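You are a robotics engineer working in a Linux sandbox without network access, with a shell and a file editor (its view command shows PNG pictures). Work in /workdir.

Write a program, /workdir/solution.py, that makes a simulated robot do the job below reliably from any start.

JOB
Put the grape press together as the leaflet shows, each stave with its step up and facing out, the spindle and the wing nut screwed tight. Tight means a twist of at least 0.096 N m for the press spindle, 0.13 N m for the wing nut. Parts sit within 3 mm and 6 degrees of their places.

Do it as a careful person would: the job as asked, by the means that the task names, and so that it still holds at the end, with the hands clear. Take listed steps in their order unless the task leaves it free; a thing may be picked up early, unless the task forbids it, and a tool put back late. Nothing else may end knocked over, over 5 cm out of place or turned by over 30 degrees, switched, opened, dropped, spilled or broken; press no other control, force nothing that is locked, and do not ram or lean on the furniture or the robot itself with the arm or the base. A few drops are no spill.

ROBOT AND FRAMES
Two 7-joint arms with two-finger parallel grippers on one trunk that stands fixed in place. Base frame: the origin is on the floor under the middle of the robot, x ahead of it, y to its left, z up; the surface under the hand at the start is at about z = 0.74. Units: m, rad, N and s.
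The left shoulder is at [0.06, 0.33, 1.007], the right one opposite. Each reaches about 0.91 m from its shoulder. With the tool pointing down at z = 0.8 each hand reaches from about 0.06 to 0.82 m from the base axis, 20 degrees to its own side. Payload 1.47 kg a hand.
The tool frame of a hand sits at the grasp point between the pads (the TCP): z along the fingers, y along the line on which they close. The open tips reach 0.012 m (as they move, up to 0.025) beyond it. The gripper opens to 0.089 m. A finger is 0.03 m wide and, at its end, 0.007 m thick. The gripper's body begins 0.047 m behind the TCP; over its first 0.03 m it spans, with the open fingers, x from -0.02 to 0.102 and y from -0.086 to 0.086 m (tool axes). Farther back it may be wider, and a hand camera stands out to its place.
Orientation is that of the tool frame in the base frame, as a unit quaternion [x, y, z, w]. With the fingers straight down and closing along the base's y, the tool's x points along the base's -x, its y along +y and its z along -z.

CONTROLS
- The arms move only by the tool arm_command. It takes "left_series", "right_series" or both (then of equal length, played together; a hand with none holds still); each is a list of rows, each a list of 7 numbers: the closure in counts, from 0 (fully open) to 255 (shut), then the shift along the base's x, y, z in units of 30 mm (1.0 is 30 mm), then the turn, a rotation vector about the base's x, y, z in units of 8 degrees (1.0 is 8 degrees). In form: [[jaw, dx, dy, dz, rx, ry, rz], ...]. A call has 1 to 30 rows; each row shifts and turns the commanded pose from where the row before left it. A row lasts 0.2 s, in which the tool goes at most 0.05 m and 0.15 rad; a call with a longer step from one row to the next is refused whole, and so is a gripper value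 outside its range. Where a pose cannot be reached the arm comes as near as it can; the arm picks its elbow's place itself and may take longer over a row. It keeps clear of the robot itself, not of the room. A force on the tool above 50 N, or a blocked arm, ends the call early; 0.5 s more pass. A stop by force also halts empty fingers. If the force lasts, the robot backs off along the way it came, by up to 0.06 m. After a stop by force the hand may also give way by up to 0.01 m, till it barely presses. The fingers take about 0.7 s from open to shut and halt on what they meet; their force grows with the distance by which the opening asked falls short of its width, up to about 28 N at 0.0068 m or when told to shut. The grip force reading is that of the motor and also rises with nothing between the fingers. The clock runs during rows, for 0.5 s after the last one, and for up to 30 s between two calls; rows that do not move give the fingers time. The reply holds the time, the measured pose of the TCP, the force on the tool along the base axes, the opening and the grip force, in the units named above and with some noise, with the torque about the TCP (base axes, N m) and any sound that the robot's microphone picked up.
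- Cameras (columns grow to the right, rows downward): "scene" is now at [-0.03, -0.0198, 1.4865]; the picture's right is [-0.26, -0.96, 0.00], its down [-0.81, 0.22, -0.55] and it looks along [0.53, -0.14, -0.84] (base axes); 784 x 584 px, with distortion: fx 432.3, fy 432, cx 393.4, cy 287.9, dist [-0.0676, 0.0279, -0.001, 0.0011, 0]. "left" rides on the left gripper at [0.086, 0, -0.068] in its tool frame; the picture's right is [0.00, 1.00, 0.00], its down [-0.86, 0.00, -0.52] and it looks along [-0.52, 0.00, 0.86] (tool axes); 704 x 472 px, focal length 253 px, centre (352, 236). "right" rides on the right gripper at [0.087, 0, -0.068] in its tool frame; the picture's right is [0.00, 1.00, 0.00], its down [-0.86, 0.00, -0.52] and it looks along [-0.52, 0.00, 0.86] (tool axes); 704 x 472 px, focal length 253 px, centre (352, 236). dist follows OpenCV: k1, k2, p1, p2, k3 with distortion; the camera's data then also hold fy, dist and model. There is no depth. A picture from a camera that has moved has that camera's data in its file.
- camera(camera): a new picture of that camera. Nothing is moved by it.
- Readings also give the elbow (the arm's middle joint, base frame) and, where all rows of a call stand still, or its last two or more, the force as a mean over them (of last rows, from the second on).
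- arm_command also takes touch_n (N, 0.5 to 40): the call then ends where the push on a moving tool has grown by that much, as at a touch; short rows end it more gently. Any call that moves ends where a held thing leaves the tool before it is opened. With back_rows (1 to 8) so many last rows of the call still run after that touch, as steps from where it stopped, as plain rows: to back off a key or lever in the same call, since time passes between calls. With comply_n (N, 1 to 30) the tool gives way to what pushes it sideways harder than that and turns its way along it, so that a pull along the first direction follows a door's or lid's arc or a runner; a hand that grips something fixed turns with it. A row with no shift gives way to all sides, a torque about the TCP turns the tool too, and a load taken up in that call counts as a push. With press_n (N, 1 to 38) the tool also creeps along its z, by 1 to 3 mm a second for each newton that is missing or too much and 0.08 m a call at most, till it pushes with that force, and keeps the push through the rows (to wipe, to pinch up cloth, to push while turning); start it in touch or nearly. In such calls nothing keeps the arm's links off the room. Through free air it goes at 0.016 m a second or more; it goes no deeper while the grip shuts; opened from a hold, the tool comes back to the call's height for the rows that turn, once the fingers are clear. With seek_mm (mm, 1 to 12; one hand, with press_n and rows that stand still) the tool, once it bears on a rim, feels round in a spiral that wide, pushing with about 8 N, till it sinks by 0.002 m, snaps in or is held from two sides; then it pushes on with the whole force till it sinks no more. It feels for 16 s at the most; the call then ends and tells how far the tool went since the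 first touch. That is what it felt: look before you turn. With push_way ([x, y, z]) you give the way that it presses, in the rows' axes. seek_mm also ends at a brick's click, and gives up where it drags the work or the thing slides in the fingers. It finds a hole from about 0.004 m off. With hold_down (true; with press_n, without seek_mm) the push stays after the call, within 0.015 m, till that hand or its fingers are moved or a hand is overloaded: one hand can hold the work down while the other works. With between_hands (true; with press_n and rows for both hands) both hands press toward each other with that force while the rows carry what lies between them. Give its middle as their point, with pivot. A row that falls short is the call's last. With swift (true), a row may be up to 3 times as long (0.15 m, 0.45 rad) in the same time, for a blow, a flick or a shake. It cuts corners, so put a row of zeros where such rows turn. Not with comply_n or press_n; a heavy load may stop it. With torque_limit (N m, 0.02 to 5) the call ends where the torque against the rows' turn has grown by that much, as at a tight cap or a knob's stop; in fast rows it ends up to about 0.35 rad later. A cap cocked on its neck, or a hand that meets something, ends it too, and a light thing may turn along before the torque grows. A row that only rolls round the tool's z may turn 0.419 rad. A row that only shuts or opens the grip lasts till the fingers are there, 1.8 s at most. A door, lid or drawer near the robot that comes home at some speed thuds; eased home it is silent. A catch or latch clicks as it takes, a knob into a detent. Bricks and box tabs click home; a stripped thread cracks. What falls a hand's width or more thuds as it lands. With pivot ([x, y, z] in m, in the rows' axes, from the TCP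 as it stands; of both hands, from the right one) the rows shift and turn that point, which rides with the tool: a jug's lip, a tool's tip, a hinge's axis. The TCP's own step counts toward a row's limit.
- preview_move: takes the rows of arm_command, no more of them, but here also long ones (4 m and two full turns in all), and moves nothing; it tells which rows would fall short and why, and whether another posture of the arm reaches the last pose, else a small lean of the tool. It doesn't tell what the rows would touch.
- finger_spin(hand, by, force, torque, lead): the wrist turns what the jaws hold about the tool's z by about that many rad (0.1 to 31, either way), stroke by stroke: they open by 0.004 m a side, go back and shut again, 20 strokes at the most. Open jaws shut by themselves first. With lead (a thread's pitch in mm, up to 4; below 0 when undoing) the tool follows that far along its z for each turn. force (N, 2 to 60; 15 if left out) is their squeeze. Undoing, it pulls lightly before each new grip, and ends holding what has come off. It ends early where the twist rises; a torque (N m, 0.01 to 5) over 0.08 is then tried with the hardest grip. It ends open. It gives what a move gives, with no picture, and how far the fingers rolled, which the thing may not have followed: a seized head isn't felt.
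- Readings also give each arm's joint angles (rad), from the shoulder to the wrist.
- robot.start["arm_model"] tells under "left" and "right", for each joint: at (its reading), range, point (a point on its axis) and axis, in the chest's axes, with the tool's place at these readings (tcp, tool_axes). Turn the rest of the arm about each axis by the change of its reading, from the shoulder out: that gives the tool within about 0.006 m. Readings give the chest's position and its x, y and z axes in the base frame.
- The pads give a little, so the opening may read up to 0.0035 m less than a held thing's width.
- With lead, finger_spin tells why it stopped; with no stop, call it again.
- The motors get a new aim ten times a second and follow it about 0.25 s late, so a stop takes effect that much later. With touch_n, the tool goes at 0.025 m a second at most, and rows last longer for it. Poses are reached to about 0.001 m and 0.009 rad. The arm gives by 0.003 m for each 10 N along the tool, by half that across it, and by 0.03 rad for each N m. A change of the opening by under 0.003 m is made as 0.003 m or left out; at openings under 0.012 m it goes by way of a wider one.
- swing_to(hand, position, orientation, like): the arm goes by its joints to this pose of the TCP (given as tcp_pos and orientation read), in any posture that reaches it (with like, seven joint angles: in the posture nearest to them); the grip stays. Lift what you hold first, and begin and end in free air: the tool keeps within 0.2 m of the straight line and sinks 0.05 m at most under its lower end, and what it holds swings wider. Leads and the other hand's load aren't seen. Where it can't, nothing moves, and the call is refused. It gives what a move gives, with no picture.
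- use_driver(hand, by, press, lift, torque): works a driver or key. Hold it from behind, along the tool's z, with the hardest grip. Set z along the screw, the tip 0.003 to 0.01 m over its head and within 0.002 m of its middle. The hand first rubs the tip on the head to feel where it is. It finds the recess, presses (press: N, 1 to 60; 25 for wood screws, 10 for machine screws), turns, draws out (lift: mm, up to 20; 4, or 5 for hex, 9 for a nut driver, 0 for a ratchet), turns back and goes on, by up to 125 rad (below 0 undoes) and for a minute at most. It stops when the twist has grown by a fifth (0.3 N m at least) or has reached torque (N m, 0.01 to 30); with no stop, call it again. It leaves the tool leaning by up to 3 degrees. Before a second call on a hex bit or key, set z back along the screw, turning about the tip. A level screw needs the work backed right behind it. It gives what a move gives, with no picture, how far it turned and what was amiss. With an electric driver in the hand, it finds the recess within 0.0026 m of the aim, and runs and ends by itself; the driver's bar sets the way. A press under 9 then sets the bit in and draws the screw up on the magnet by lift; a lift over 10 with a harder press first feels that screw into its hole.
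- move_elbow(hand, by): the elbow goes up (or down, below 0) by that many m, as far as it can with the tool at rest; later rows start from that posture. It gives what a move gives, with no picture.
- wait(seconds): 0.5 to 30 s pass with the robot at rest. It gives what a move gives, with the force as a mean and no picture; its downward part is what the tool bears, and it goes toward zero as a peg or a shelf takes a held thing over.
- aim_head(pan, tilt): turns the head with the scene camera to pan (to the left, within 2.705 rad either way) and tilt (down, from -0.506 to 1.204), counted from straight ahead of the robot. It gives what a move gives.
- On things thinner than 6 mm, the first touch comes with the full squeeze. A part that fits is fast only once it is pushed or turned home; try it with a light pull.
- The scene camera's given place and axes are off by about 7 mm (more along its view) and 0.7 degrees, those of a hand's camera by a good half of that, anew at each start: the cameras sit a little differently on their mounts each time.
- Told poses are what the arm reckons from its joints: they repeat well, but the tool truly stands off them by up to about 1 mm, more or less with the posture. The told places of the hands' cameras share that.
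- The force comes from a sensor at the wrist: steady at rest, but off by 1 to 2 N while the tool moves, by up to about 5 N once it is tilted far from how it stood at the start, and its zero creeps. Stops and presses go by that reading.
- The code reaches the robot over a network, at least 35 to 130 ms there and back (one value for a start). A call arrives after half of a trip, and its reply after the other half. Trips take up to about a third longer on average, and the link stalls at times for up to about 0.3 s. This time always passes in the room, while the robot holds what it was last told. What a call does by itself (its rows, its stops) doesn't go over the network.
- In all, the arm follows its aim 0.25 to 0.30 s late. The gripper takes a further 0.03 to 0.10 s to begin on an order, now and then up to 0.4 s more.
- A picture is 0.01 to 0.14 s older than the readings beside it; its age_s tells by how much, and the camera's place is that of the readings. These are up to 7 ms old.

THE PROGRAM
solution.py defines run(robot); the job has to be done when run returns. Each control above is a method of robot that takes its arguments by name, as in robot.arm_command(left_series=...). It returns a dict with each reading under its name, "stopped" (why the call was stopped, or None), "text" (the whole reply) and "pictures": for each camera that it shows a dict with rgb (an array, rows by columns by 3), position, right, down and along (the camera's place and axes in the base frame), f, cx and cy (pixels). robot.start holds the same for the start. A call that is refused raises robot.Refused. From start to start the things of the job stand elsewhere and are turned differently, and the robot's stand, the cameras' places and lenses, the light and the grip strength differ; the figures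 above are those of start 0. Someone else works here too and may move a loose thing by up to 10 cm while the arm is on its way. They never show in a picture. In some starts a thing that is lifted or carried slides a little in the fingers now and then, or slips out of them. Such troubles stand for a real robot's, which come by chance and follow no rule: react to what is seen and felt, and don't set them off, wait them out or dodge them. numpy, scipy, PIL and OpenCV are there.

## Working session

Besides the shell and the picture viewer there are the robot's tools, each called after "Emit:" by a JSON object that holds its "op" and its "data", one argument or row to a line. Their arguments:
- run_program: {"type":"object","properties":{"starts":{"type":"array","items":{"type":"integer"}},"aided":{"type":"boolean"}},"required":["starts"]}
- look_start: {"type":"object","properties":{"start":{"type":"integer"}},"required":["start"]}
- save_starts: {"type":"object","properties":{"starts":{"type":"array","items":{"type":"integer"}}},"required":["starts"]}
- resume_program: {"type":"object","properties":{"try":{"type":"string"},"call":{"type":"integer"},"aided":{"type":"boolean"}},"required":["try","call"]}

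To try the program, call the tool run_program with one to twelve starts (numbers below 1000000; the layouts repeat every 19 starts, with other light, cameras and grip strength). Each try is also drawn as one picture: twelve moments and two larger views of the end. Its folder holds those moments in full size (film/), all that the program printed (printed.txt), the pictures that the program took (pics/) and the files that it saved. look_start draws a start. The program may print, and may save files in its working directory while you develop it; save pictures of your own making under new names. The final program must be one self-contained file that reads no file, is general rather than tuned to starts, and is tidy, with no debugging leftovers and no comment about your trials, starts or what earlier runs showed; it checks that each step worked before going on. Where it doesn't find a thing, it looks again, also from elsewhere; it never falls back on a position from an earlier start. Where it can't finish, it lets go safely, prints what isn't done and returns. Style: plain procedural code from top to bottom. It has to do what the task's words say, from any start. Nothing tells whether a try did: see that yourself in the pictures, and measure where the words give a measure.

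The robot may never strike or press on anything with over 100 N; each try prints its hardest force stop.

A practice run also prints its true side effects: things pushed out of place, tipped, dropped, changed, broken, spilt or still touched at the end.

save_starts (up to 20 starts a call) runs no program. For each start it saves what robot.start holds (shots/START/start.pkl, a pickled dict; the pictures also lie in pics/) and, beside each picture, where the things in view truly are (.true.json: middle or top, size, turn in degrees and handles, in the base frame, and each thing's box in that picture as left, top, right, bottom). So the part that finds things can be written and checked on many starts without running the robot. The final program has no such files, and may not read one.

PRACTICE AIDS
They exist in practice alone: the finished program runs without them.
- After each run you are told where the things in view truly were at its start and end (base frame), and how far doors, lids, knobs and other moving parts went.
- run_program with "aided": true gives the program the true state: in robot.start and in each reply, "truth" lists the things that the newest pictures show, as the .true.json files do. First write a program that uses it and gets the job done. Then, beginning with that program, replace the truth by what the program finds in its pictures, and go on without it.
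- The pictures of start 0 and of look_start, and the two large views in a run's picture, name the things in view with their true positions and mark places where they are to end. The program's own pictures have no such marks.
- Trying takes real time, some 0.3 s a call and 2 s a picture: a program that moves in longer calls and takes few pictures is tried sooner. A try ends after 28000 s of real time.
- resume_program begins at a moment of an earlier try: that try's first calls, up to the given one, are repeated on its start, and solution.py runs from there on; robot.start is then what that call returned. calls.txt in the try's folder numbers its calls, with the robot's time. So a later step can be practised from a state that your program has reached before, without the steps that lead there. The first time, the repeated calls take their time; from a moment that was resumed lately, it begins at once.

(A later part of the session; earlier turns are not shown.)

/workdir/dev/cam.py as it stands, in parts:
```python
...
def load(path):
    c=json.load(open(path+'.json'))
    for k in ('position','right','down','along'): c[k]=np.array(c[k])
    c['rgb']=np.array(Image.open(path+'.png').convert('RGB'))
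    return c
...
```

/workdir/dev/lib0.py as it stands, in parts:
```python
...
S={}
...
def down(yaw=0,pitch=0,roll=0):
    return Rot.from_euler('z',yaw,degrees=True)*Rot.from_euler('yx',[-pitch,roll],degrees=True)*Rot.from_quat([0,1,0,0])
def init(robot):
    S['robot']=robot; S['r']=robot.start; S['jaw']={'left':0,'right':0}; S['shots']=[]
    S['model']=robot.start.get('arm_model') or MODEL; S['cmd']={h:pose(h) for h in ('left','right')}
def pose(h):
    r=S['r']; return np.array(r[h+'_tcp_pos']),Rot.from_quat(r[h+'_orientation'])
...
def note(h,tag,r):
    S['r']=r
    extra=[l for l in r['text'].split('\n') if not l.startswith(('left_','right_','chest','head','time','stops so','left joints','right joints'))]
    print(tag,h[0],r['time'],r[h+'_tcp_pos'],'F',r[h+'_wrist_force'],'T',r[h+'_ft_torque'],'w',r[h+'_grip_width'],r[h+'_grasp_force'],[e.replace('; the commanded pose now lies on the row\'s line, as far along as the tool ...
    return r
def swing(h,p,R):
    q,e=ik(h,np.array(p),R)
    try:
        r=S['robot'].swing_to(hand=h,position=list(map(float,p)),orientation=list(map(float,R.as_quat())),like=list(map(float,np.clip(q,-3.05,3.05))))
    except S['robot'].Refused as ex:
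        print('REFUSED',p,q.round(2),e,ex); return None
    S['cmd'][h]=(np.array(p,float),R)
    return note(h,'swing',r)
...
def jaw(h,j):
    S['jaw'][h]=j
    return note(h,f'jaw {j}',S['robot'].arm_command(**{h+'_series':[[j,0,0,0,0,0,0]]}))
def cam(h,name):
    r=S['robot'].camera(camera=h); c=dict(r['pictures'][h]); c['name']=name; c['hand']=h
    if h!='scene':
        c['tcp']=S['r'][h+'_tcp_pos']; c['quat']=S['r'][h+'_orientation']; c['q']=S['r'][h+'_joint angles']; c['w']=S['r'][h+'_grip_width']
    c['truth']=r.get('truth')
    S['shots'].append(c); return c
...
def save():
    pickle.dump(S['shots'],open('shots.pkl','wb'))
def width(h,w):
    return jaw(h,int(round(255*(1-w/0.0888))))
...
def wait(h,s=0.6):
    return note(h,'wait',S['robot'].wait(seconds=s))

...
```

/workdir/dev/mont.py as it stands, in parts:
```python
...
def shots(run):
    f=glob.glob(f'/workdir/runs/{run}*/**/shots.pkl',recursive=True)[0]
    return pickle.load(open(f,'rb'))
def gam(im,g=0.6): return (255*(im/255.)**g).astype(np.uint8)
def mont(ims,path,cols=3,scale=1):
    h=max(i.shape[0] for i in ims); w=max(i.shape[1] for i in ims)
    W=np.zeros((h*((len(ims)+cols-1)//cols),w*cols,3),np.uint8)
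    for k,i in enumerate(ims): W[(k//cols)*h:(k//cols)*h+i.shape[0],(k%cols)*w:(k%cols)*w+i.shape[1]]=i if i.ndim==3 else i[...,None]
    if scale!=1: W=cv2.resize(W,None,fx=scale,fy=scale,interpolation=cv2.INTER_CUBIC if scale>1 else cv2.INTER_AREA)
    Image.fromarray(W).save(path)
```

```bash
cd /workdir; cat dev/cam.py dev/ba.py dev/meas.py dev/mont.py; tail -n 30 runs/010_start0/calls.txt; cat dev/e10.py 2>/dev/null || ls dev
```

```text
import numpy as np, cv2, json
from PIL import Image
def load(path):
    c=json.load(open(path+'.json'))
    for k in ('position','right','down','along'): c[k]=np.array(c[k])
    c['rgb']=np.array(Image.open(path+'.png').convert('RGB'))
    return c
def KD(c):
    K=np.array([[c['f'],0,c['cx']],[0,c.get('fy',c['f']),c['cy']],[0,0,1.]]); D=np.array(c.get('dist',[0,0,0,0,0.]),float)
    return K,D
def rays(c,uv):
    K,D=KD(c); n=cv2.undistortPoints(np.array(uv,float).reshape(-1,1,2),K,D).reshape(-1,2)
    return n[:,:1]*c['right']+n[:,1:]*c['down']+c['along']
def back(c,uv,z):
    d=rays(c,uv); return c['position']+d*((z-c['position'][2])/d[:,2])[:,None]
def proj(c,P):
    K,D=KD(c); P=np.array(P,float).reshape(-1,3)-c['position']
    q=np.c_[P@c['right'],P@c['down'],P@c['along']]
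    return cv2.projectPoints(q,np.zeros(3),np.zeros(3),K,D)[0].reshape(-1,2)
def ortho(c,z,x0,x1,y0,y1,res):
    xs=np.arange(x1,x0,-res); ys=np.arange(y1,y0,-res)
    X,Y=np.meshgrid(xs,ys,indexing='ij')
    uv=proj(c,np.c_[X.ravel(),Y.ravel(),np.full(X.size,z)]).astype(np.float32).reshape(*X.shape,2)
    return cv2.remap(c['rgb'],uv[...,0],uv[...,1],cv2.INTER_CUBIC)
import sys; sys.path.insert(0,'/workdir/dev')
from mont import *
from cam import *
from scipy.spatial.transform import Rotation as Rot
from scipy.optimize import least_squares
def corr(c,m):
    R=np.c_[c['right'],c['down'],c['along']]
    u,_,vt=np.linalg.svd(R); R=u@vt
    R2=R@Rot.from_rotvec(m[3:6]).as_matrix()
    d=dict(c); d['position']=c['position']+R@m[:3]; d['right'],d['down'],d['along']=R2.T
    if len(m)>6: d['f']=c['f']*(1+m[6])
    return d
def feats(c):
    p=c['position']; H=0.25; res=0.0008; z=p[2]-H
    x0,x1,y0,y1=p[0]-0.3,p[0]+0.3,p[1]-0.3,p[1]+0.3
    im=ortho(c,z,x0,x1,y0,y1,res)
    g=gam(cv2.cvtColor(im,cv2.COLOR_RGB2GRAY),0.6)
    k,d=cv2.SIFT_create(contrastThreshold=0.015).detectAndCompute(g,None)
    pt=np.array([a.pt for a in k]); P=np.c_[x1-pt[:,1]*res,y1-pt[:,0]*res,np.full(len(pt),z)]
    uv=proj(c,P); ok=(uv[:,0]>5)&(uv[:,0]<699)&(uv[:,1]>5)&(uv[:,1]<280)
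    return uv[ok],d[ok]
def gap(a,b,ua,ub):
    da,db=rays(a,ua),rays(b,ub); n=np.cross(da,db); n/=np.linalg.norm(n,axis=1)[:,None]
    w=b['position']-a['position']
    ta=np.einsum('ij,ij->i',np.cross(w,db),n)/np.linalg.norm(np.cross(da,db),axis=1)
    return n@w/np.abs(ta)*253,a['position']+da*ta[:,None]
def calib(cs,nf=7):
    F=[feats(c) for c in cs]; M=[]
    for i in range(len(cs)):
        for j in range(i):
            if np.linalg.norm(cs[i]['position']-cs[j]['position'])>0.3: continue
            mm=cv2.BFMatcher().knnMatch(F[i][1],F[j][1],2)
            g=[(a.queryIdx,a.trainIdx) for a,b in mm if a.distance<0.7*b.distance]
            if not g: continue
            g=np.array(g); ua,ub=F[i][0][g[:,0]],F[j][0][g[:,1]]
            e,P=gap(cs[i],cs[j],ua,ub); ok=(abs(e)<15)&(P[:,2]>0.72)&(P[:,2]<0.95)
            if ok.sum()>2: M.append((i,j,ua[ok],ub[ok]))
    def res(m):
        cc=[corr(c,m) for c in cs]
        return np.r_[np.concatenate([gap(cc[i],cc[j],a,b)[0] for i,j,a,b in M]),m/np.array([.004]*3+[.008]*3+[0.01])[:len(m)]*0.3]
    r=least_squares(res,np.zeros(nf),loss='cauchy',f_scale=1.5,x_scale=0.003)
    r=least_squares(res,r.x,loss='cauchy',f_scale=0.4,x_scale=0.003)
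    sd=np.sqrt(np.diag(np.linalg.inv(r.jac.T@r.jac)))*0.4
    print(len(r.fun),'med',np.median(abs(r.fun)),'m',(r.x*1000).round(2),'sd',(sd*1000).round(2))
    return r.x
if __name__=='__main__':
    s=shots(sys.argv[1]); out={}
    for h in ('right','left'):
        cs=[c for c in s if c['hand']==h]
        calib(cs,7); out[h]=calib(cs,6)
        c=cs[0]; R=Rot.from_quat(c['quat']); print(R.inv().apply(c['position']-c['tcp']),R.inv().apply(c['along']),R.inv().apply(c['right']))
    pickle.dump(out,open('/workdir/dev/m0.pkl','wb'))
import sys; sys.path.insert(0,'/workdir/dev')
from ba import *
def grid(c,ctr,half,res,g=0.6,step=0.01):
    im=gam(ortho(c,ctr[2],ctr[0]-half,ctr[0]+half,ctr[1]-half,ctr[1]+half,res),g).copy()
    n=im.shape[0]
    for k in range(-int(half/step),int(half/step)+1):
        u=int(round((half+k*step)/res))
        for l in range(-int(half/step),int(half/step)+1):
            v=int(round((half+l*step)/res))
            cv2.circle(im,(u,v),1 if (k or l) else 3,(0,255,0) if (k%5 or l%5) else (0,255,255),-1)
    return im
from scipy.ndimage import map_coordinates
def circ(x,n=60):
    a=np.arange(n)*2*np.pi/n
    return np.c_[x[0]+x[3]*np.cos(a),x[1]+x[3]*np.sin(a),np.full(n,x[2])],np.c_[-np.sin(a),np.cos(a),0*a]
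def edges(c,P,T,w):
    uv=proj(c,P); t=proj(c,P+T*1e-4)-uv; t/=np.linalg.norm(t,axis=1)[:,None]; n=np.c_[t[:,1],-t[:,0]]
    s=np.arange(-w-1,w+1.01,0.25); q=uv[:,None]+n[:,None]*s[None,:,None]
    if 'lin' not in c: c['lin']=cv2.GaussianBlur(c['rgb'].astype(np.float32),(0,0),0.6)
    v=cv2.remap(c['lin'],q[...,0].astype(np.float32),q[...,1].astype(np.float32),cv2.INTER_CUBIC)
    g=np.linalg.norm(v[:,4:]-v[:,:-4],axis=2); s=s[2:-2]
    k=(g*np.exp(-0.5*(s/w)**2)).argmax(1); kk=np.clip(k,1,len(s)-2); i=np.arange(len(k))
    a,b,d=g[i,kk-1],g[i,kk],g[i,kk+1]; off=s[kk]+0.25*np.clip(0.5*(a-d)/(a-2*b+d-1e-9),-1,1)
    ok=(k==kk)&(b>5)&(uv[:,0]>3)&(uv[:,0]<700)&(uv[:,1]>3)&(uv[:,1]<468)
    return uv+n*off[:,None],n,ok
def fit(cs,model,x,ws=(4,3,2,1.5,1.5),free=None,name=''):
    x=np.array(x,float); free=list(range(len(x))) if free is None else free
    for w in ws:
        E=[edges(c,*model(x),w) for c in cs]
        def res(y):
            z=x.copy(); z[free]=y; P=model(z)[0]
            return np.concatenate([np.einsum('ij,ij->i',proj(c,P)-u,n)[ok] for c,(u,n,ok) in zip(cs,E)])
        r=least_squares(res,x[free],loss='cauchy',f_scale=max(0.3,w/5),x_scale=0.001); x[free]=r.x
    print(name,(x*1000).round(2),'n',len(r.fun),'med',np.median(abs(r.fun)).round(2))
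    return x
def overlay(c,Ps,ctr,half,k=5,g=0.6):
    u=proj(c,ctr)[0]; x0,y0=max(0,int(u[0]-half)),max(0,int(u[1]-half))
    im=cv2.resize(gam(c['rgb'][y0:y0+2*half,x0:x0+2*half],g),None,fx=k,fy=k,interpolation=cv2.INTER_CUBIC)
    for P in Ps:
        for p in proj(c,P): cv2.circle(im,(int((p[0]-x0+0.5)*k),int((p[1]-y0+0.5)*k)),1,(0,255,0),-1)
    return im
import sys,pickle,numpy as np,cv2,glob
from PIL import Image
def shots(run):
    f=glob.glob(f'/workdir/runs/{run}*/**/shots.pkl',recursive=True)[0]
    return pickle.load(open(f,'rb'))
def gam(im,g=0.6): return (255*(im/255.)**g).astype(np.uint8)
def mont(ims,path,cols=3,scale=1):
    h=max(i.shape[0] for i in ims); w=max(i.shape[1] for i in ims)
    W=np.zeros((h*((len(ims)+cols-1)//cols),w*cols,3),np.uint8)
    for k,i in enumerate(ims): W[(k//cols)*h:(k//cols)*h+i.shape[0],(k%cols)*w:(k%cols)*w+i.shape[1]]=i if i.ndim==3 else i[...,None]
    if scale!=1: W=cv2.resize(W,None,fx=scale,fy=scale,interpolation=cv2.INTER_CUBIC if scale>1 else cv2.INTER_AREA)
    Image.fromarray(W).save(path)
132 315.4 s swing_to
133 316.6 s arm_command
134 318.2 s arm_command
135 323.8 s arm_command
136 324.7 s arm_command
137 326.1 s arm_command
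138 329.3 s swing_to
139 330.2 s arm_command
140 332.1 s swing_to
141 333.5 s arm_command
142 334.6 s arm_command
143 334.7 s camera
144 336.9 s arm_command
145 337.0 s camera
146 342.0 s swing_to
147 343.1 s arm_command
148 343.2 s camera
149 345.5 s arm_command
150 346.6 s wait
151 346.7 s camera
152 363.9 s arm_command
153 365.0 s wait
154 365.1 s camera
155 366.7 s arm_command
156 367.9 s arm_command
157 369.0 s arm_command
158 370.2 s arm_command
159 371.4 s arm_command
160 372.6 s arm_command
161 372.6 s camera
ba.py
cam.py
e1.py
e2.py
e3.py
e4.py
e5.py
e6.py
e7.py
e8.py
lib0.py
m0.pkl
meas.py
mont.py
```

View /workdir/start0/pics/000_scene.png

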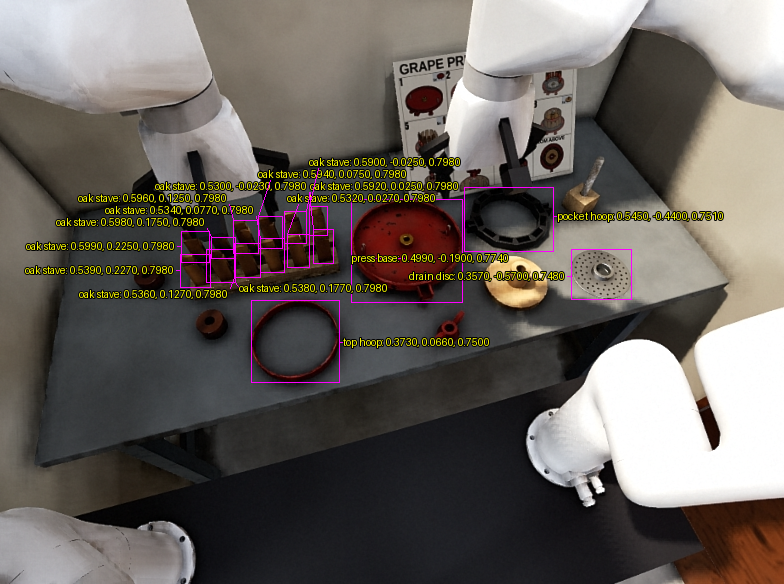

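```bash
cd /workdir; cat dev/e8.py; tail -n 14 runs/010_start0/printed.txt
```

```text
def run(robot):
    init(robot)
    h='left'; C=np.array([0.5115,-0.1885,0]); S['jaw'][h]=40
    B=np.array([0.5926,0.3426,0])
    R=down(181,-20); z=R.apply([0,0,1])
    swing(h,B+[0,0,0.9],R)
    move(h,B+[0,0,0.7688-0.014]-z*0.0226); jaw(h,255)
    rel(h,[0,0,0.22])
    R=down(131,-20); z=R.apply([0,0,1])
    swing(h,C+[0,0,0.96]-z*0.0226,R); move(h,C+[0,0,0.947]-z*0.0226)
    r=move(h,C+[0,0,0.93]-z*0.0226,touch_n=3,step=0.003)
    if r['stopped']: press(h,press_n=5,seek_mm=3,push_way=[0,0,-1])
    else: r=move(h,[*pose(h)[0][:2],0.87],touch_n=4,step=0.005)
    width(h,0.06); rel(h,[0,0,0.08])
    swing(h,[0.35,0.2,1.08],down(-80))
    h='right'; N=np.array([0.3129,-0.2154,0]); C=np.array([0.5124,-0.1904,0])
    width(h,0.05)
    swing(h,N+[0,0,0.85],down(120.5))
    move(h,N+[0,0,0.748+0.0245]); jaw(h,255); cam(h,'gripped'); move(h,N+[0,0,0.99]); cam(h,'held')
    swing(h,C+[0,0,0.99],down(-70)); move(h,C+[0,0,0.965]); cam(h,'over')
    r=move(h,C+[0,0,0.93],touch_n=3,step=0.002); wait(h); cam(h,'touch')
    press(h,press_n=5,seek_mm=3); wait(h); cam(h,'seek')
    for i in range(6):
        r=turn(h,-30,3,torque_limit=0.1)
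    cam(h,'turned')
    save()
jaw 255 r 334.6 [0.3127, -0.2151, 0.7723] F [-0.4, -0.4, -0.1] T [-0.01, 0.04, 0.01] w 0.03 28.0 
move r 336.9 [0.313, -0.2152, 0.9903] F [0.1, 0.1, -1.9] T [-0.02, 0.01, -0.01] w 0.03 28.3 
swing r 342.0 [0.5129, -0.1902, 0.9901] F [-0.2, -0.2, -1.5] T [0.02, -0.03, 0.0] w 0.03 28.1 
move r 343.1 [0.512, -0.1904, 0.9649] F [-0.1, -0.1, -1.6] T [0.01, -0.03, 0.0] w 0.03 28.4 
move r 345.5 [0.512, -0.1901, 0.9521] F [0.3, 0.0, -2.5] T [0.05, 0.03, 0.0] w 0.03 28.2 ['stopped in row 8 (right hand): TOUCH']
wait r 346.6 [0.512, -0.1901, 0.9522] F [-0.1, -0.2, -3.1] T [0.07, 0.01, 0.0] w 0.03 27.9 
press {'press_n': 5, 'seek_mm': 3} r 363.9 [0.5119, -0.19, 0.9517] F [-1.4, -0.8, 4.7] T [-0.07, 0.08, 0.0] w 0.03 27.8 ['the right tool went since the first touch: [-0.0003, 0.0001, -0.0005]']
wait r 365.0 [0.512, -0.19, 0.9517] F [-1.2, -0.9, 4.5] T [-0.04, 0.1, 0.0] w 0.03 27.5 
turn -30 r 366.7 [0.512, -0.1902, 0.9516] F [0.8, -1.2, 3.9] T [0.01, 0.08, 0.01] w 0.03 27.9 
turn -30 r 367.9 [0.5118, -0.19, 0.9514] F [0.8, -1.0, 3.9] T [0.02, 0.09, 0.01] w 0.03 28.4 
turn -30 r 369.0 [0.5118, -0.1901, 0.9512] F [1.0, -0.6, 2.3] T [-0.05, 0.01, 0.01] w 0.03 27.9 
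turn -30 r 370.2 [0.5118, -0.1901, 0.951] F [2.3, -0.3, 3.1] T [-0.12, -0.04, 0.01] w 0.03 27.8 
turn -30 r 371.4 [0.5118, -0.1901, 0.9509] F [2.1, -1.0, 3.3] T [-0.01, 0.03, 0.01] w 0.03 27.8 
turn -30 r 372.6 [0.5119, -0.1903, 0.9506] F [2.1, -0.5, 3.1] T [-0.04, 0.06, 0.01] w 0.03 28.0 
```

```bash
cd /workdir; cat > dev/e9.py <<'EOF'
def rows(h,rs,**kw):
    r=note(h,'rows',S['robot'].arm_command(**{h+'_series':rs},**kw)); S['cmd'][h]=pose(h); return r
def yawof(h):
    x=pose(h)[1].apply([-1,0,0]); return np.degrees(np.arctan2(x[1],x[0]))
def run(robot):
    init(robot)
    h='right'; S['jaw'][h]=255
    print(yawof(h))
    for k in range(14):
        jaw(h,0)
        rows(h,[[0,0,0,0,0,0,22.5/8]]*8+[[0]*7]*2)
        jaw(h,255)
        r=rows(h,[[255,0,0,-0.001/12/0.03,0,0,-15/8]]*12+[[255]+[0]*6]*3,torque_limit=0.08)
        print(k,yawof(h))
        if r['stopped']: break
    cam(h,'seated')
    for k in range(12):
        r=rows(h,[[255,0,0,0,0,0,-2/8]]*2+[[255]+[0]*6]*3); print(yawof(h))
        if abs(r['right_ft_torque'][2])>0.3: break
    save()
EOF
cat dev/lib0.py dev/e9.py > solution.py
```

```text
(no output)
```

Emit:
{"op": "resume_program", "data": {
  "try": "010_start0",
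  "call": 161,
  "aided": true
}}

```text
start 0: the program ran to its end; ended at 493 s after 59 calls; force stops 0; side effects: pr nut is still touched; picture: runs/011_start0/film.png
truly, at the start (base frame, m): press base middle [0.499, -0.19, 0.774], turned -90.0 degrees; drain disc middle [0.357, -0.57, 0.748], turned 14.0 degrees; pocket hoop middle [0.545, -0.44, 0.751], turned -90.0 degrees; oak stave middle [0.539, 0.227, 0.798], turned -92.0 degrees; oak stave middle [0.538, 0.177, 0.798], turned -92.0 degrees; oak stave middle [0.536, 0.127, 0.798], turned -92.0 degrees; oak stave middle [0.534, 0.077, 0.798], turned -92.0 degrees; oak stave middle [0.532, 0.027, 0.798], turned -92.0 degrees; oak stave middle [0.53, -0.023, 0.798], turned -92.0 degrees; oak stave middle [0.599, 0.225, 0.798], turned -92.0 degrees; oak stave middle [0.598, 0.175, 0.798], turned -92.0 degrees; oak stave middle [0.596, 0.125, 0.798], turned -92.0 degrees; oak stave middle [0.594, 0.075, 0.798], turned -92.0 degrees; oak stave middle [0.592, 0.025, 0.798], turned -92.0 degrees; oak stave middle [0.59, -0.025, 0.798], turned -92.0 degrees; top hoop middle [0.373, 0.066, 0.75], turned -82.0 degrees
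truly, at the end (base frame, m): press base middle [0.499, -0.19, 0.774], turned -90.0 degrees; pocket hoop middle [0.512, -0.19, 0.791], turned -90.0 degrees; oak stave middle [0.539, 0.227, 0.798], turned -92.0 degrees; oak stave middle [0.538, 0.177, 0.798], turned -92.0 degrees; oak stave middle [0.536, 0.127, 0.798], turned -92.0 degrees; oak stave middle [0.534, 0.077, 0.798], turned -92.0 degrees; oak stave middle [0.532, 0.027, 0.798], turned -92.0 degrees; oak stave middle [0.53, -0.023, 0.798], turned -92.0 degrees; oak stave middle [0.599, 0.225, 0.798], turned -92.0 degrees; oak stave middle [0.598, 0.175, 0.798], turned -92.0 degrees; oak stave middle [0.596, 0.125, 0.798], turned -92.0 degrees; oak stave middle [0.594, 0.075, 0.798], turned -92.0 degrees; oak stave middle [0.592, 0.025, 0.798], turned -92.0 degrees; oak stave middle [0.59, -0.025, 0.798], turned -92.0 degrees; top hoop middle [0.373, 0.066, 0.75], turned -82.0 degrees; pressing plate middle [0.512, -0.19, 0.824], turned -92.0 degrees
0.02, 0.0, 0.01] w 0.03 27.2 
8 108.55151909292039
jaw 0 r 453.6 [0.5117, -0.1898, 0.9379] F [-0.2, 0.1, -0.5] T [-0.02, -0.03, 0.0] w 0.0888 0.1 
rows r 456.1 [0.5118, -0.1903, 0.9378] F [-0.2, 0.0, -0.3] T [-0.01, -0.03, 0.0] w 0.0888 0.1 
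jaw 255 r 457.5 [0.5121, -0.19, 0.9388] F [0.7, -0.1, 2.1] T [0.03, -0.05, 0.0] w 0.03 28.0 
rows r 461.5 [0.5122, -0.1905, 0.9377] F [2.4, -0.5, 3.4] T [-0.02, 0.09, 0.01] w 0.03 27.9 
9 108.71128310421236
jaw 0 r 463.1 [0.5118, -0.1905, 0.9382] F [-0.1, 0.3, -0.3] T [-0.05, -0.01, 0.0] w 0.0888 0.0 
rows r 465.7 [0.5109, -0.1898, 0.9362] F [-0.3, -0.1, -0.5] T [0.01, -0.04, 0.0] w 0.0888 0.0 
jaw 255 r 467.1 [0.5118, -0.1896, 0.9384] F [-1.1, -0.6, 2.5] T [0.03, 0.02, -0.01] w 0.03 27.5 
rows r 470.6 [0.5121, -0.191, 0.9369] F [1.3, -0.5, 3.0] T [-0.12, 0.12, 0.01] w 0.03 28.1 
10 108.64367519835466
jaw 0 r 471.8 [0.5115, -0.19, 0.935] F [0.0, 0.1, -0.4] T [-0.02, 0.0, -0.01] w 0.0888 0.1 
rows r 474.4 [0.5115, -0.1902, 0.9349] F [-0.1, -0.1, -0.6] T [0.02, -0.02, 0.0] w 0.0888 0.1 
jaw 255 r 475.8 [0.5118, -0.19, 0.9371] F [-0.8, -0.3, 2.9] T [0.0, 0.03, 0.0] w 0.03 28.0 
rows r 476.9 [0.5119, -0.1899, 0.9369] F [0.4, 0.0, -0.4] T [0.06, 0.02, -0.05] w 0.03 28.1 ['stopped in row 3 (right hand): the torque grew by the amount asked; the commanded pose is now the measured one']
11 -92.18945132385765
rows r 478.6 [0.512, -0.1899, 0.9369] F [0.4, -0.4, -0.5] T [0.04, 0.04, 0.15] w 0.03 28.7 
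-95.83785914099174
rows r 480.1 [0.512, -0.1898, 0.9369] F [-0.2, -0.1, -0.3] T [0.04, -0.06, 0.18] w 0.03 27.9 
-99.81652102328306
rows r 481.7 [0.5121, -0.1899, 0.9369] F [0.2, -0.2, -0.1] T [0.03, 0.01, 0.12] w 0.03 28.6 
-103.9687318286737
rows r 483.3 [0.5121, -0.1898, 0.9369] F [0.2, -0.1, -0.6] T [-0.01, -0.01, 0.07] w 0.0296 27.9 
-107.97916608733773
rows r 484.9 [0.5122, -0.1898, 0.9369] F [0.0, 0.1, -0.2] T [0.0, -0.02, 0.0] w 0.0292 28.0 
-112.42895245465024
rows r 486.4 [0.5122, -0.1898, 0.9369] F [0.3, 0.1, -0.5] T [0.02, 0.02, -0.09] w 0.0283 27.7 
-116.49955267065302
rows r 488.0 [0.5123, -0.1898, 0.9369] F [0.3, 0.0, -0.3] T [0.04, 0.02, -0.1] w 0.0279 27.8 
-120.41148070880696
rows r 489.6 [0.5122, -0.1899, 0.9369] F [-0.1, -0.1, -0.3] T [-0.01, -0.04, 0.23] w 0.0275 27.6 
-124.0507431225601
rows r 491.1 [0.5122, -0.1899, 0.9369] F [-0.1, -0.4, -0.4] T [0.02, -0.02, 0.25] w 0.0275 27.9 
-127.79210141062327
rows r 492.7 [0.5123, -0.1899, 0.9369] F [0.0, -0.4, -0.2] T [0.0, 0.0, 0.33] w 0.0275 27.8 
-131.9468578120979
```

```bash
cd /workdir; head -n 48 runs/011_start0/printed.txt | cut -c1-150; python3 -c "
import sys; sys.path.insert(0,'dev')
from mont import *
s=shots('011'); mont([gam(c['rgb']) for c in s],'pics/a.png',1,1.5)"
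```

```text
108.70992230965825
jaw 0 r 374.9 [0.5116, -0.1903, 0.9503] F [-0.1, 0.2, -0.5] T [-0.04, -0.02, -0.01] w 0.0888 0.1 
rows r 377.4 [0.5107, -0.1901, 0.9484] F [-0.4, 0.2, -0.2] T [-0.03, -0.06, -0.01] w 0.0888 0.2 
jaw 255 r 378.6 [0.5117, -0.1898, 0.9485] F [2.5, 1.1, -0.2] T [0.0, 0.0, -0.01] w 0.03 28.0 
rows r 382.2 [0.5121, -0.1907, 0.9474] F [3.7, 0.0, -0.5] T [-0.02, 0.05, 0.02] w 0.03 27.9 
0 108.55092032802585
jaw 0 r 383.4 [0.5114, -0.1898, 0.9471] F [0.1, 0.1, -0.2] T [-0.02, 0.01, 0.0] w 0.0888 0.1 
rows r 385.9 [0.5115, -0.1907, 0.947] F [0.0, -0.1, -0.2] T [0.0, 0.0, 0.0] w 0.0888 0.0 
jaw 255 r 387.3 [0.512, -0.1905, 0.9472] F [2.8, -0.1, -0.2] T [0.03, -0.04, 0.01] w 0.03 27.4 
rows r 390.9 [0.5119, -0.1901, 0.9459] F [3.7, -0.5, 0.0] T [-0.07, 0.08, 0.01] w 0.03 27.5 
1 108.55095457180211
jaw 0 r 392.3 [0.5118, -0.1899, 0.9456] F [-0.3, 0.1, -0.1] T [-0.02, -0.03, 0.0] w 0.0888 0.1 
rows r 394.8 [0.5111, -0.1902, 0.9461] F [0.0, 0.1, -0.2] T [-0.01, 0.0, 0.0] w 0.0888 0.1 
jaw 255 r 396.0 [0.5117, -0.19, 0.9462] F [2.6, 1.3, -0.4] T [-0.05, -0.06, 0.0] w 0.03 27.6 
rows r 399.6 [0.5121, -0.191, 0.9453] F [2.6, -1.9, 2.4] T [-0.07, 0.03, 0.01] w 0.03 27.8 
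2 108.55092032802585
jaw 0 r 401.2 [0.5122, -0.191, 0.9453] F [0.0, 0.1, -0.4] T [-0.03, -0.01, -0.01] w 0.0888 0.0 
rows r 403.8 [0.5115, -0.1901, 0.9447] F [-0.2, -0.1, -0.1] T [0.0, -0.03, 0.0] w 0.0888 0.1 
jaw 255 r 405.1 [0.5118, -0.19, 0.9448] F [1.7, 0.5, 0.3] T [0.0, -0.03, 0.0] w 0.03 28.1 
rows r 408.7 [0.512, -0.1905, 0.9437] F [2.6, 0.3, -0.3] T [-0.04, -0.01, 0.01] w 0.03 27.6 
3 108.71020211954043
jaw 0 r 409.9 [0.5109, -0.1902, 0.9434] F [-0.1, 0.1, -0.4] T [-0.02, -0.02, 0.0] w 0.0888 0.0 
rows r 412.5 [0.5112, -0.1897, 0.9434] F [0.2, 0.0, -0.2] T [-0.01, 0.03, 0.0] w 0.0888 0.1 
jaw 255 r 413.9 [0.5117, -0.1896, 0.9437] F [2.0, 0.7, 0.7] T [-0.02, 0.0, 0.0] w 0.03 27.7 
rows r 417.5 [0.5122, -0.1908, 0.9429] F [1.8, -2.3, 2.2] T [-0.01, 0.01, -0.01] w 0.03 28.4 
4 108.55092032802585
jaw 0 r 418.6 [0.5115, -0.1899, 0.9423] F [0.3, 0.0, -0.4] T [0.0, 0.04, -0.01] w 0.0884 0.0 
rows r 421.2 [0.5117, -0.1902, 0.9424] F [0.3, -0.2, 0.0] T [0.02, 0.05, -0.01] w 0.0884 0.1 
jaw 255 r 422.7 [0.512, -0.1902, 0.9428] F [1.1, 0.1, 0.6] T [0.02, -0.01, -0.01] w 0.03 28.1 
rows r 426.3 [0.5119, -0.1904, 0.9418] F [3.0, -0.1, 0.9] T [-0.03, 0.1, 0.0] w 0.03 27.9 
5 108.71079684052519
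jaw 0 r 427.5 [0.5115, -0.1901, 0.9413] F [-0.1, 0.0, -0.2] T [-0.01, -0.01, 0.0] w 0.0888 0.1 
rows r 430.0 [0.5113, -0.1902, 0.9413] F [0.2, 0.0, -0.3] T [0.0, 0.03, 0.0] w 0.0888 0.1 
jaw 255 r 431.4 [0.512, -0.19, 0.9421] F [2.0, -0.5, 1.6] T [-0.03, -0.16, 0.0] w 0.03 28.1 
rows r 435.0 [0.512, -0.1907, 0.941] F [2.9, -0.4, 1.6] T [0.0, 0.01, 0.0] w 0.03 28.3 
6 108.71082834047478
jaw 0 r 436.2 [0.5112, -0.1903, 0.9394] F [-0.1, -0.1, -0.5] T [0.0, -0.01, 0.0] w 0.0888 0.0 
rows r 438.7 [0.5107, -0.1902, 0.9396] F [-0.2, 0.0, -0.2] T [-0.01, -0.02, -0.01] w 0.0888 0.0 
jaw 255 r 440.1 [0.512, -0.1903, 0.9408] F [1.4, 0.6, 1.2] T [-0.02, -0.06, 0.0] w 0.03 27.4 
rows r 443.7 [0.5119, -0.1903, 0.9396] F [3.1, -0.3, 1.5] T [-0.03, -0.02, 0.01] w 0.03 28.0 
7 108.96429594717631
jaw 0 r 444.9 [0.511, -0.1905, 0.9387] F [0.0, 0.1, -0.2] T [-0.02, 0.0, -0.01] w 0.0888 0.1 
rows r 447.5 [0.5118, -0.1899, 0.9392] F [-0.1, 0.1, -0.4] T [-0.02, -0.02, -0.01] w 0.0888 0.0 
jaw 255 r 448.8 [0.5118, -0.19, 0.9398] F [2.2, 1.3, 1.7] T [0.0, 0.01, -0.01] w 0.03 27.9 
rows r 452.4 [0.5119, -0.1906, 0.9388] F [2.8, -0.2, 1.7] T [-0.02, 0.0, 0.01] w 0.03 27.2 
8 108.55151909292039
jaw 0 r 453.6 [0.5117, -0.1898, 0.9379] F [-0.2, 0.1, -0.5] T [-0.02, -0.03, 0.0] w 0.0888 0.1 
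rows r 456.1 [0.5118, -0.1903, 0.9378] F [-0.2, 0.0, -0.3] T [-0.01, -0.03, 0.0] w 0.0888 0.1 
```

View /workdir/runs/011_start0/film.png

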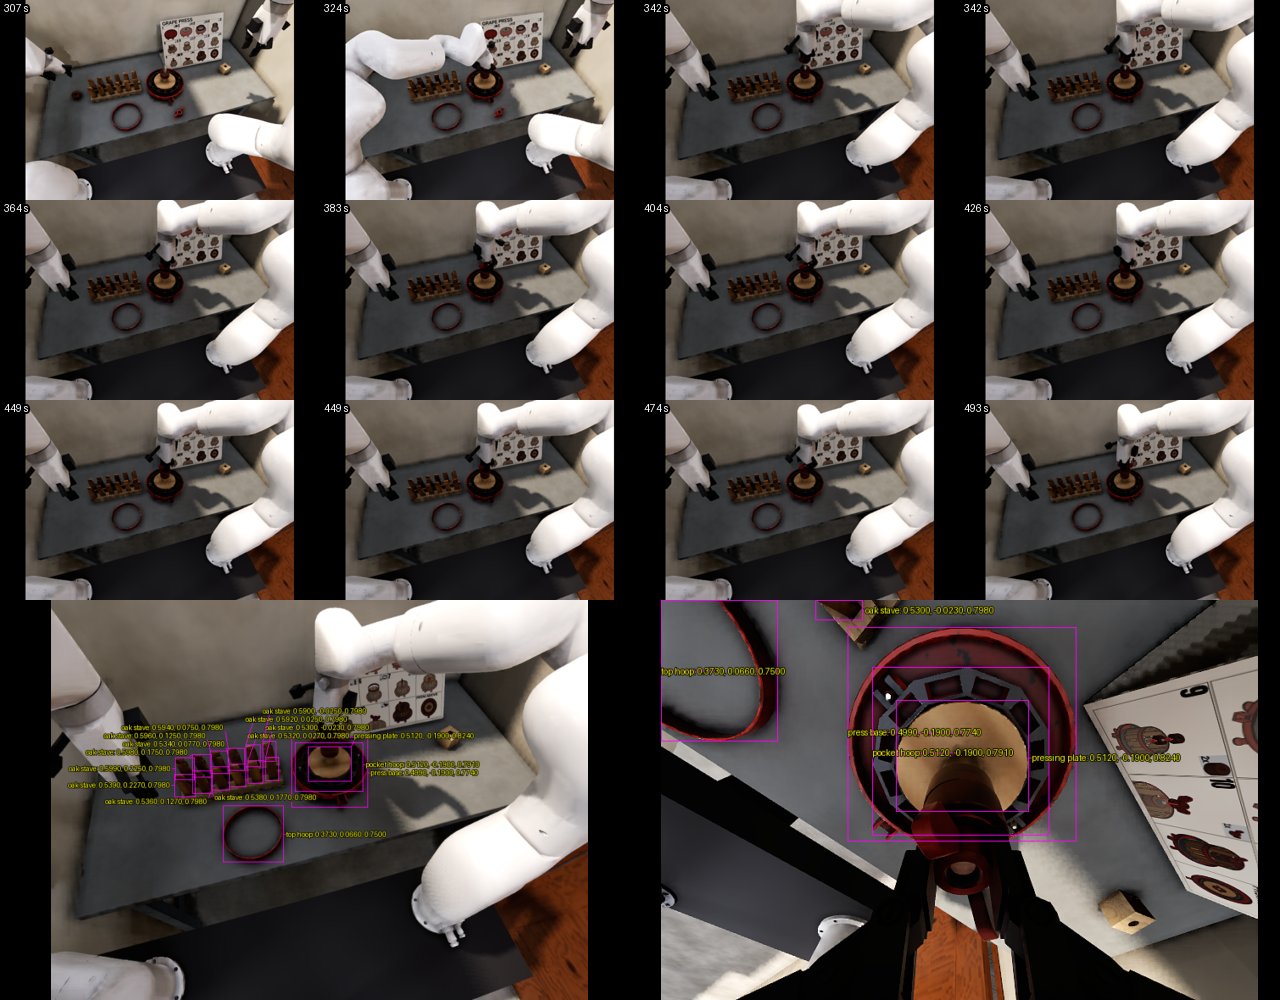

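```bash
cd /workdir; tail -n 2 runs/011_start0/calls.txt; cat > dev/e10.py <<'EOF'
def rows(h,rs,**kw):
    r=note(h,'rows',S['robot'].arm_command(**{h+'_series':rs},**kw)); S['cmd'][h]=pose(h); return r
def yawof(h):
    x=pose(h)[1].apply([-1,0,0]); return np.degrees(np.arctan2(x[1],x[0]))
def run(robot):
    init(robot)
    h='right'; S['jaw'][h]=255
    for k in range(14):
        r=rows(h,[[255,0,0,0,0,0,-2/8]]*2+[[255]+[0]*6]*3); print(round(yawof(h),1))
        if abs(r['right_ft_torque'][2])>0.9: break
    cam(h,'x'); save()
EOF
cat dev/lib0.py dev/e10.py > solution.py
```

```text
219 491.1 s arm_command
220 492.7 s arm_command
```

Emit:
{"op": "resume_program", "data": {
  "try": "011_start0",
  "call": 220,
  "aided": true
}}

```text
start 0: the program ran to its end; ended at 515 s after 15 calls; force stops 0; side effects: pr nut is still touched; picture: runs/012_start0/film.png
truly, at the start (base frame, m): press base middle [0.499, -0.19, 0.774], turned -90.0 degrees; drain disc middle [0.357, -0.57, 0.748], turned 14.0 degrees; pocket hoop middle [0.545, -0.44, 0.751], turned -90.0 degrees; oak stave middle [0.539, 0.227, 0.798], turned -92.0 degrees; oak stave middle [0.538, 0.177, 0.798], turned -92.0 degrees; oak stave middle [0.536, 0.127, 0.798], turned -92.0 degrees; oak stave middle [0.534, 0.077, 0.798], turned -92.0 degrees; oak stave middle [0.532, 0.027, 0.798], turned -92.0 degrees; oak stave middle [0.53, -0.023, 0.798], turned -92.0 degrees; oak stave middle [0.599, 0.225, 0.798], turned -92.0 degrees; oak stave middle [0.598, 0.175, 0.798], turned -92.0 degrees; oak stave middle [0.596, 0.125, 0.798], turned -92.0 degrees; oak stave middle [0.594, 0.075, 0.798], turned -92.0 degrees; oak stave middle [0.592, 0.025, 0.798], turned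 -92.0 degrees; oak stave middle [0.59, -0.025, 0.798], turned -92.0 degrees; top hoop middle [0.373, 0.066, 0.75], turned -82.0 degrees
truly, at the end (base frame, m): press base middle [0.499, -0.19, 0.774], turned -90.0 degrees; pocket hoop middle [0.512, -0.19, 0.791], turned -90.0 degrees; oak stave middle [0.539, 0.227, 0.798], turned -92.0 degrees; oak stave middle [0.538, 0.177, 0.798], turned -92.0 degrees; oak stave middle [0.536, 0.127, 0.798], turned -92.0 degrees; oak stave middle [0.534, 0.077, 0.798], turned -92.0 degrees; oak stave middle [0.532, 0.027, 0.798], turned -92.0 degrees; oak stave middle [0.53, -0.023, 0.798], turned -92.0 degrees; oak stave middle [0.599, 0.225, 0.798], turned -92.0 degrees; oak stave middle [0.598, 0.175, 0.798], turned -92.0 degrees; oak stave middle [0.596, 0.125, 0.798], turned -92.0 degrees; oak stave middle [0.594, 0.075, 0.798], turned -92.0 degrees; oak stave middle [0.592, 0.025, 0.798], turned -92.0 degrees; oak stave middle [0.59, -0.025, 0.798], turned -92.0 degrees; top hoop middle [0.373, 0.066, 0.75], turned -82.0 degrees; pressing plate middle [0.512, -0.19, 0.824], turned -92.0 degrees
rows r 494.3 [0.5123, -0.1901, 0.937] F [0.1, -0.6, -0.7] T [0.04, 0.01, 0.38] w 0.0275 27.7 
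-135.7
rows r 495.9 [0.5122, -0.1901, 0.937] F [-0.1, -0.8, -0.4] T [0.04, -0.02, 0.4] w 0.0275 28.5 
-139.4
rows r 497.4 [0.5122, -0.1901, 0.937] F [-0.2, -0.4, -0.4] T [-0.01, -0.04, 0.42] w 0.0279 27.4 
-143.6
rows r 499.2 [0.5122, -0.1901, 0.937] F [-0.2, -0.6, -0.6] T [0.0, -0.05, 0.52] w 0.0279 27.6 
-147.3
rows r 500.8 [0.5123, -0.1901, 0.937] F [0.1, -0.6, -0.5] T [0.0, -0.04, 0.56] w 0.0279 27.6 
-151.1
rows r 502.4 [0.5124, -0.1901, 0.9369] F [0.1, -0.8, -0.2] T [0.06, -0.05, 0.46] w 0.0283 27.4 
-155.6
rows r 503.9 [0.5124, -0.1901, 0.9369] F [0.3, -0.7, -0.3] T [0.04, -0.02, 0.4] w 0.0288 27.6 
-159.7
rows r 505.5 [0.512, -0.1902, 0.9369] F [-0.5, -0.9, 0.0] T [0.01, -0.02, 0.5] w 0.0292 27.4 
-163.4
rows r 507.1 [0.5119, -0.1902, 0.9369] F [-0.3, -1.1, -0.4] T [0.03, -0.04, 0.69] w 0.0296 28.2 
-167.1
rows r 508.7 [0.5119, -0.1902, 0.9369] F [0.2, -1.0, -0.1] T [0.02, 0.02, 0.69] w 0.0296 27.7 
-170.9
rows r 510.2 [0.5119, -0.1902, 0.9369] F [-0.1, -0.9, -0.2] T [0.0, -0.02, 0.79] w 0.0296 27.8 
-175.0
rows r 511.8 [0.5119, -0.1903, 0.9369] F [0.3, -1.1, 0.0] T [0.04, 0.05, 0.82] w 0.0296 27.9 
-178.7
rows r 513.4 [0.5119, -0.1903, 0.9369] F [0.1, -1.4, -0.3] T [0.06, -0.01, 0.89] w 0.0296 27.9 
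177.1
rows r 515.0 [0.5119, -0.1903, 0.9369] F [0.0, -1.2, -0.2] T [0.04, -0.02, 0.96] w 0.0296 28.3 
173.3
```

```bash
cd /workdir
python3 - <<'EOF'
import sys; sys.path.insert(0,'dev')
from mont import *
import json,glob
ims=[np.array(Image.open(glob.glob(f'shots/{k}/pics/*scene.png')[0]).convert('RGB')) for k in range(19)]
mont([cv2.resize(i,(392,292),interpolation=cv2.INTER_AREA) for i in ims],'pics/a.png',5)
for k in range(19):
    t=json.load(open(glob.glob(f'shots/{k}/pics/*scene.true.json')[0]))
    if k==0: print(str(t)[:500])
EOF
```

```text
{'time_s': 0.0, 'things': [{'name': 'press base', 'centre': [0.499, -0.19, 0.774], 'size': [0.225, 0.25, 0.069], 'yaw': -90.0, 'tilt': 0, 'foot_top_z': [0.74, 0.809], 'box': [351, 199, 462, 302]}, {'name': 'drain disc', 'centre': [0.357, -0.57, 0.748], 'size': [0.124, 0.124, 0.016], 'yaw': 14.0, 'tilt': 0, 'foot_top_z': [0.74, 0.756], 'box': [571, 249, 631, 299]}, {'name': 'pocket hoop', 'centre': [0.545, -0.44, 0.751], 'size': [0.202, 0.169, 0.022], 'yaw': -90.0, 'tilt': 0, 'foot_top_z': [0.74,
```

View /workdir/pics/a.png

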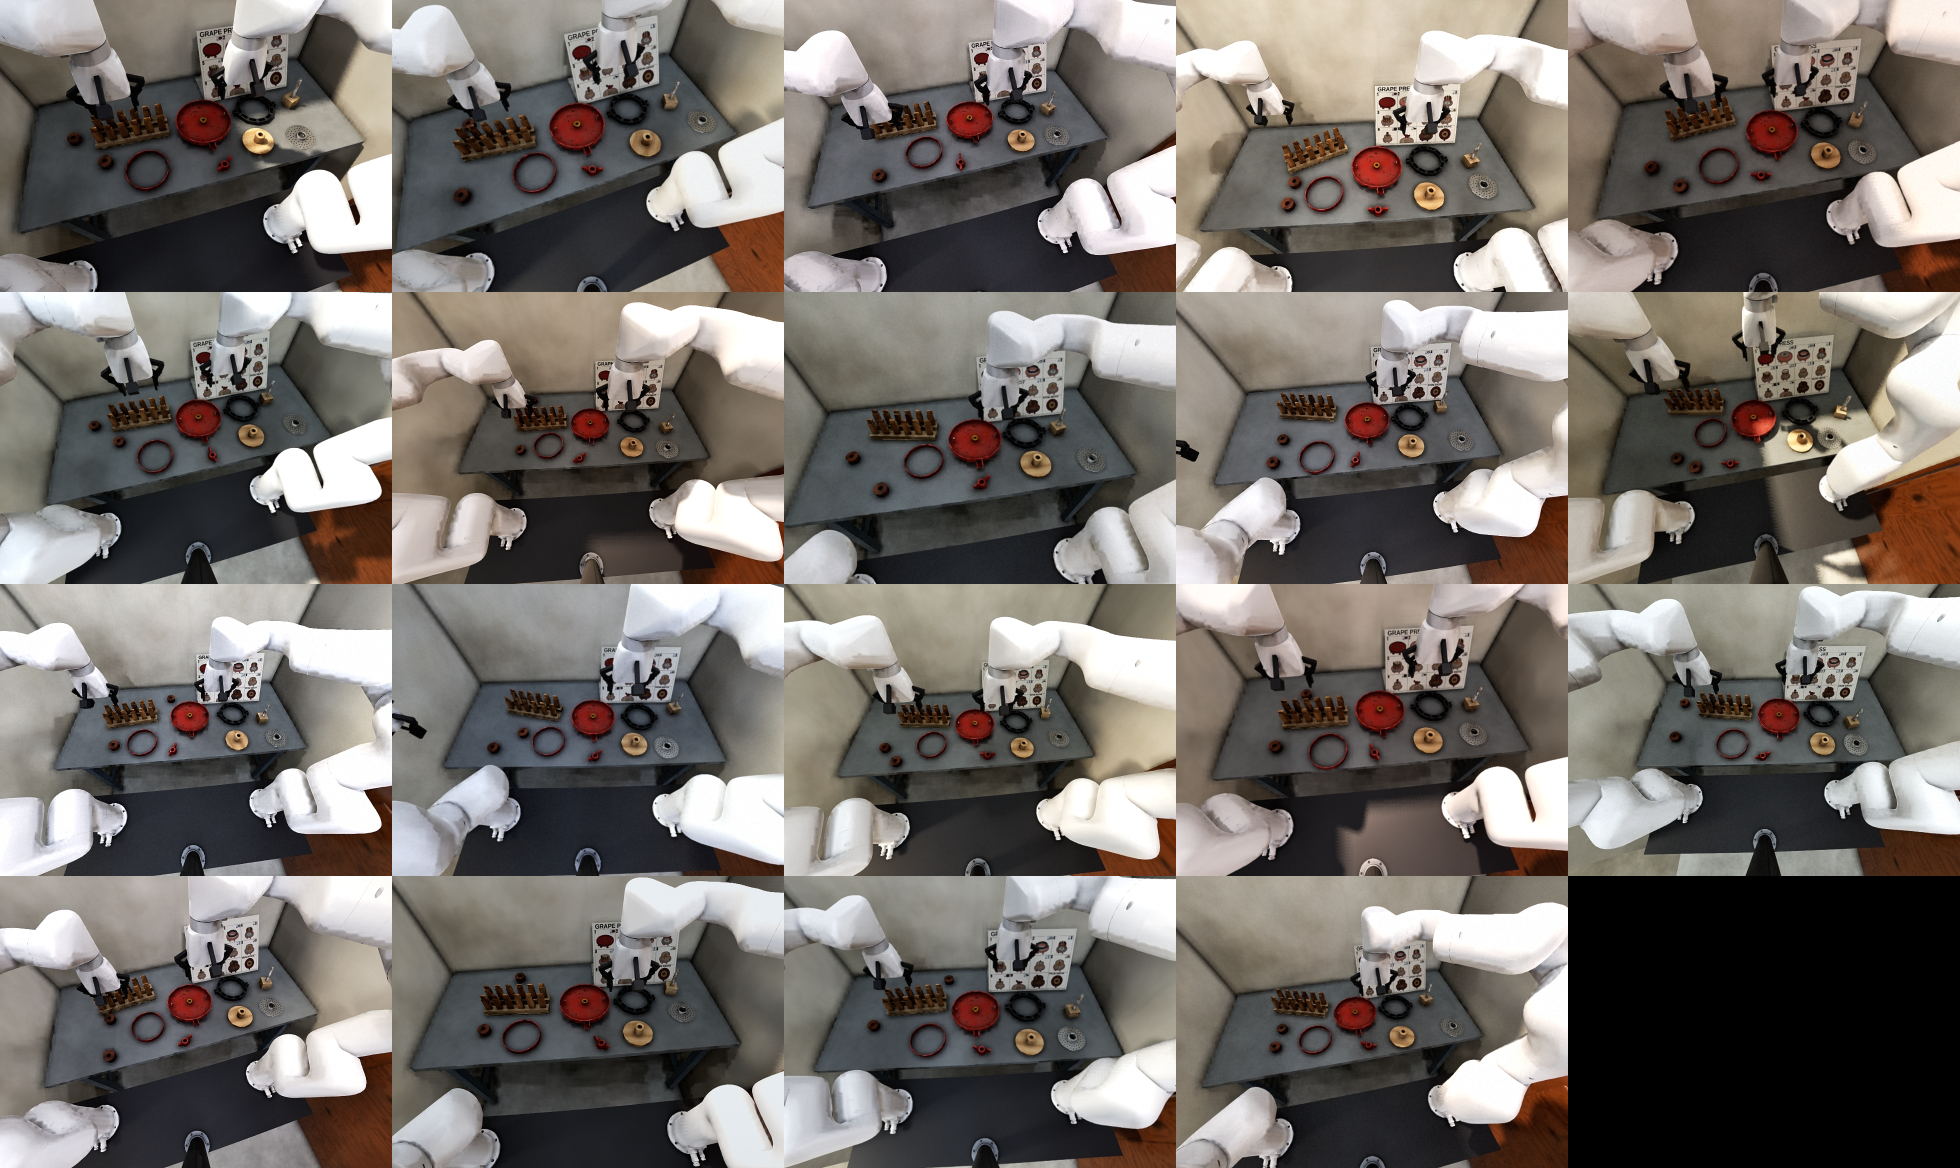

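```bash
cd /workdir; cat > dev/e11.py <<'EOF'
SH={'left':np.array([0.06,0.33]),'right':np.array([0.06,-0.33])}
PARK={'left':[0.30,0.36,1.10],'right':[0.30,-0.50,1.10]}
def unit(a): return np.array([np.cos(np.radians(a)),np.sin(np.radians(a)),0])
def azi(h,p): return np.degrees(np.arctan2(p[1]-SH[h][1],p[0]-SH[h][0]))
def shot(h,p,R,name):
    if swing(h,p,R) is not None:
        S['robot'].wait(seconds=0.5); S['r']=S['robot'].wait(seconds=0.5); cam(h,name)
def run(robot):
    import io,contextlib
    init(robot)
    T=robot.start['truth']
    if isinstance(T,dict): T=T.get('things') or sum([v if isinstance(v,list) else v['things'] for v in T.values()],[])
    get=lambda n:[t for t in T if t['name']==n]
    b=get('press base')[0]; C=np.array(b['centre'])+0.0125*unit(b['yaw']+90); C[2]=0.796
    buf=io.StringIO()
    with contextlib.redirect_stdout(buf):
        swing('left',PARK['left'],down(180)); 
        for h in ('right','left'):
            shot(h,[0.45,-0.25 if h=='right' else 0.25,1.08],down(180,-25),'survey')
            az=azi(h,C); d=np.linalg.norm(C[:2]-SH[h]); back=max(0,d-0.64)
            for k,(j7,pitch,roll,bk,side,z) in enumerate([(0,0,0,0.0,0,0.15),(120,0,0,0.02,0.05,0.14),(-120,0,0,0.02,-0.05,0.14),(0,-30,0,0.08,0.0,0.13),(80,0,0,0.08,-0.03,0.14),(-80,0,0,0.08,0.03,0.14),(90,0,22,0.0,0,0.14),(-90,-25,0,0.03,0.06,0.13)]):
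                p=C-unit(az)*(back+bk)+unit(az+90)*side+[0,0,z]
                shot(h,p,down(az+180+j7,pitch,roll),f'cal{k}')
            if h=='right':
                for n,z in (('pocket hoop',0.90),('drain disc',0.86)):
                    if get(n):
                        p=np.array(get(n)[0]['centre']); p[2]=z
                        shot(h,p-[0.03,0,0],down(90 if n[0]=='p' else 120),n)
            else:
                if get('top hoop'):
                    p=np.array(get('top hoop')[0]['centre']); p[2]=0.92; shot(h,p,down(azi(h,p)+180),'top hoop')
                st=get('oak stave'); width(h,0.025)
                for t in (st[1],st[4]):
                    p=np.array(t['centre']); p[2]=0.915; shot(h,p,down(t['yaw']),'stave')
            swing(h,PARK[h],down(180))
    print('\n'.join(l[:200] for l in buf.getvalue().split('\n') if 'REFUSED' in l or 'stop' in l))
    S['shots'][0]['T']=T
    save()
EOF
cat dev/lib0.py dev/e11.py > solution.py
```

```text
(no output)
```

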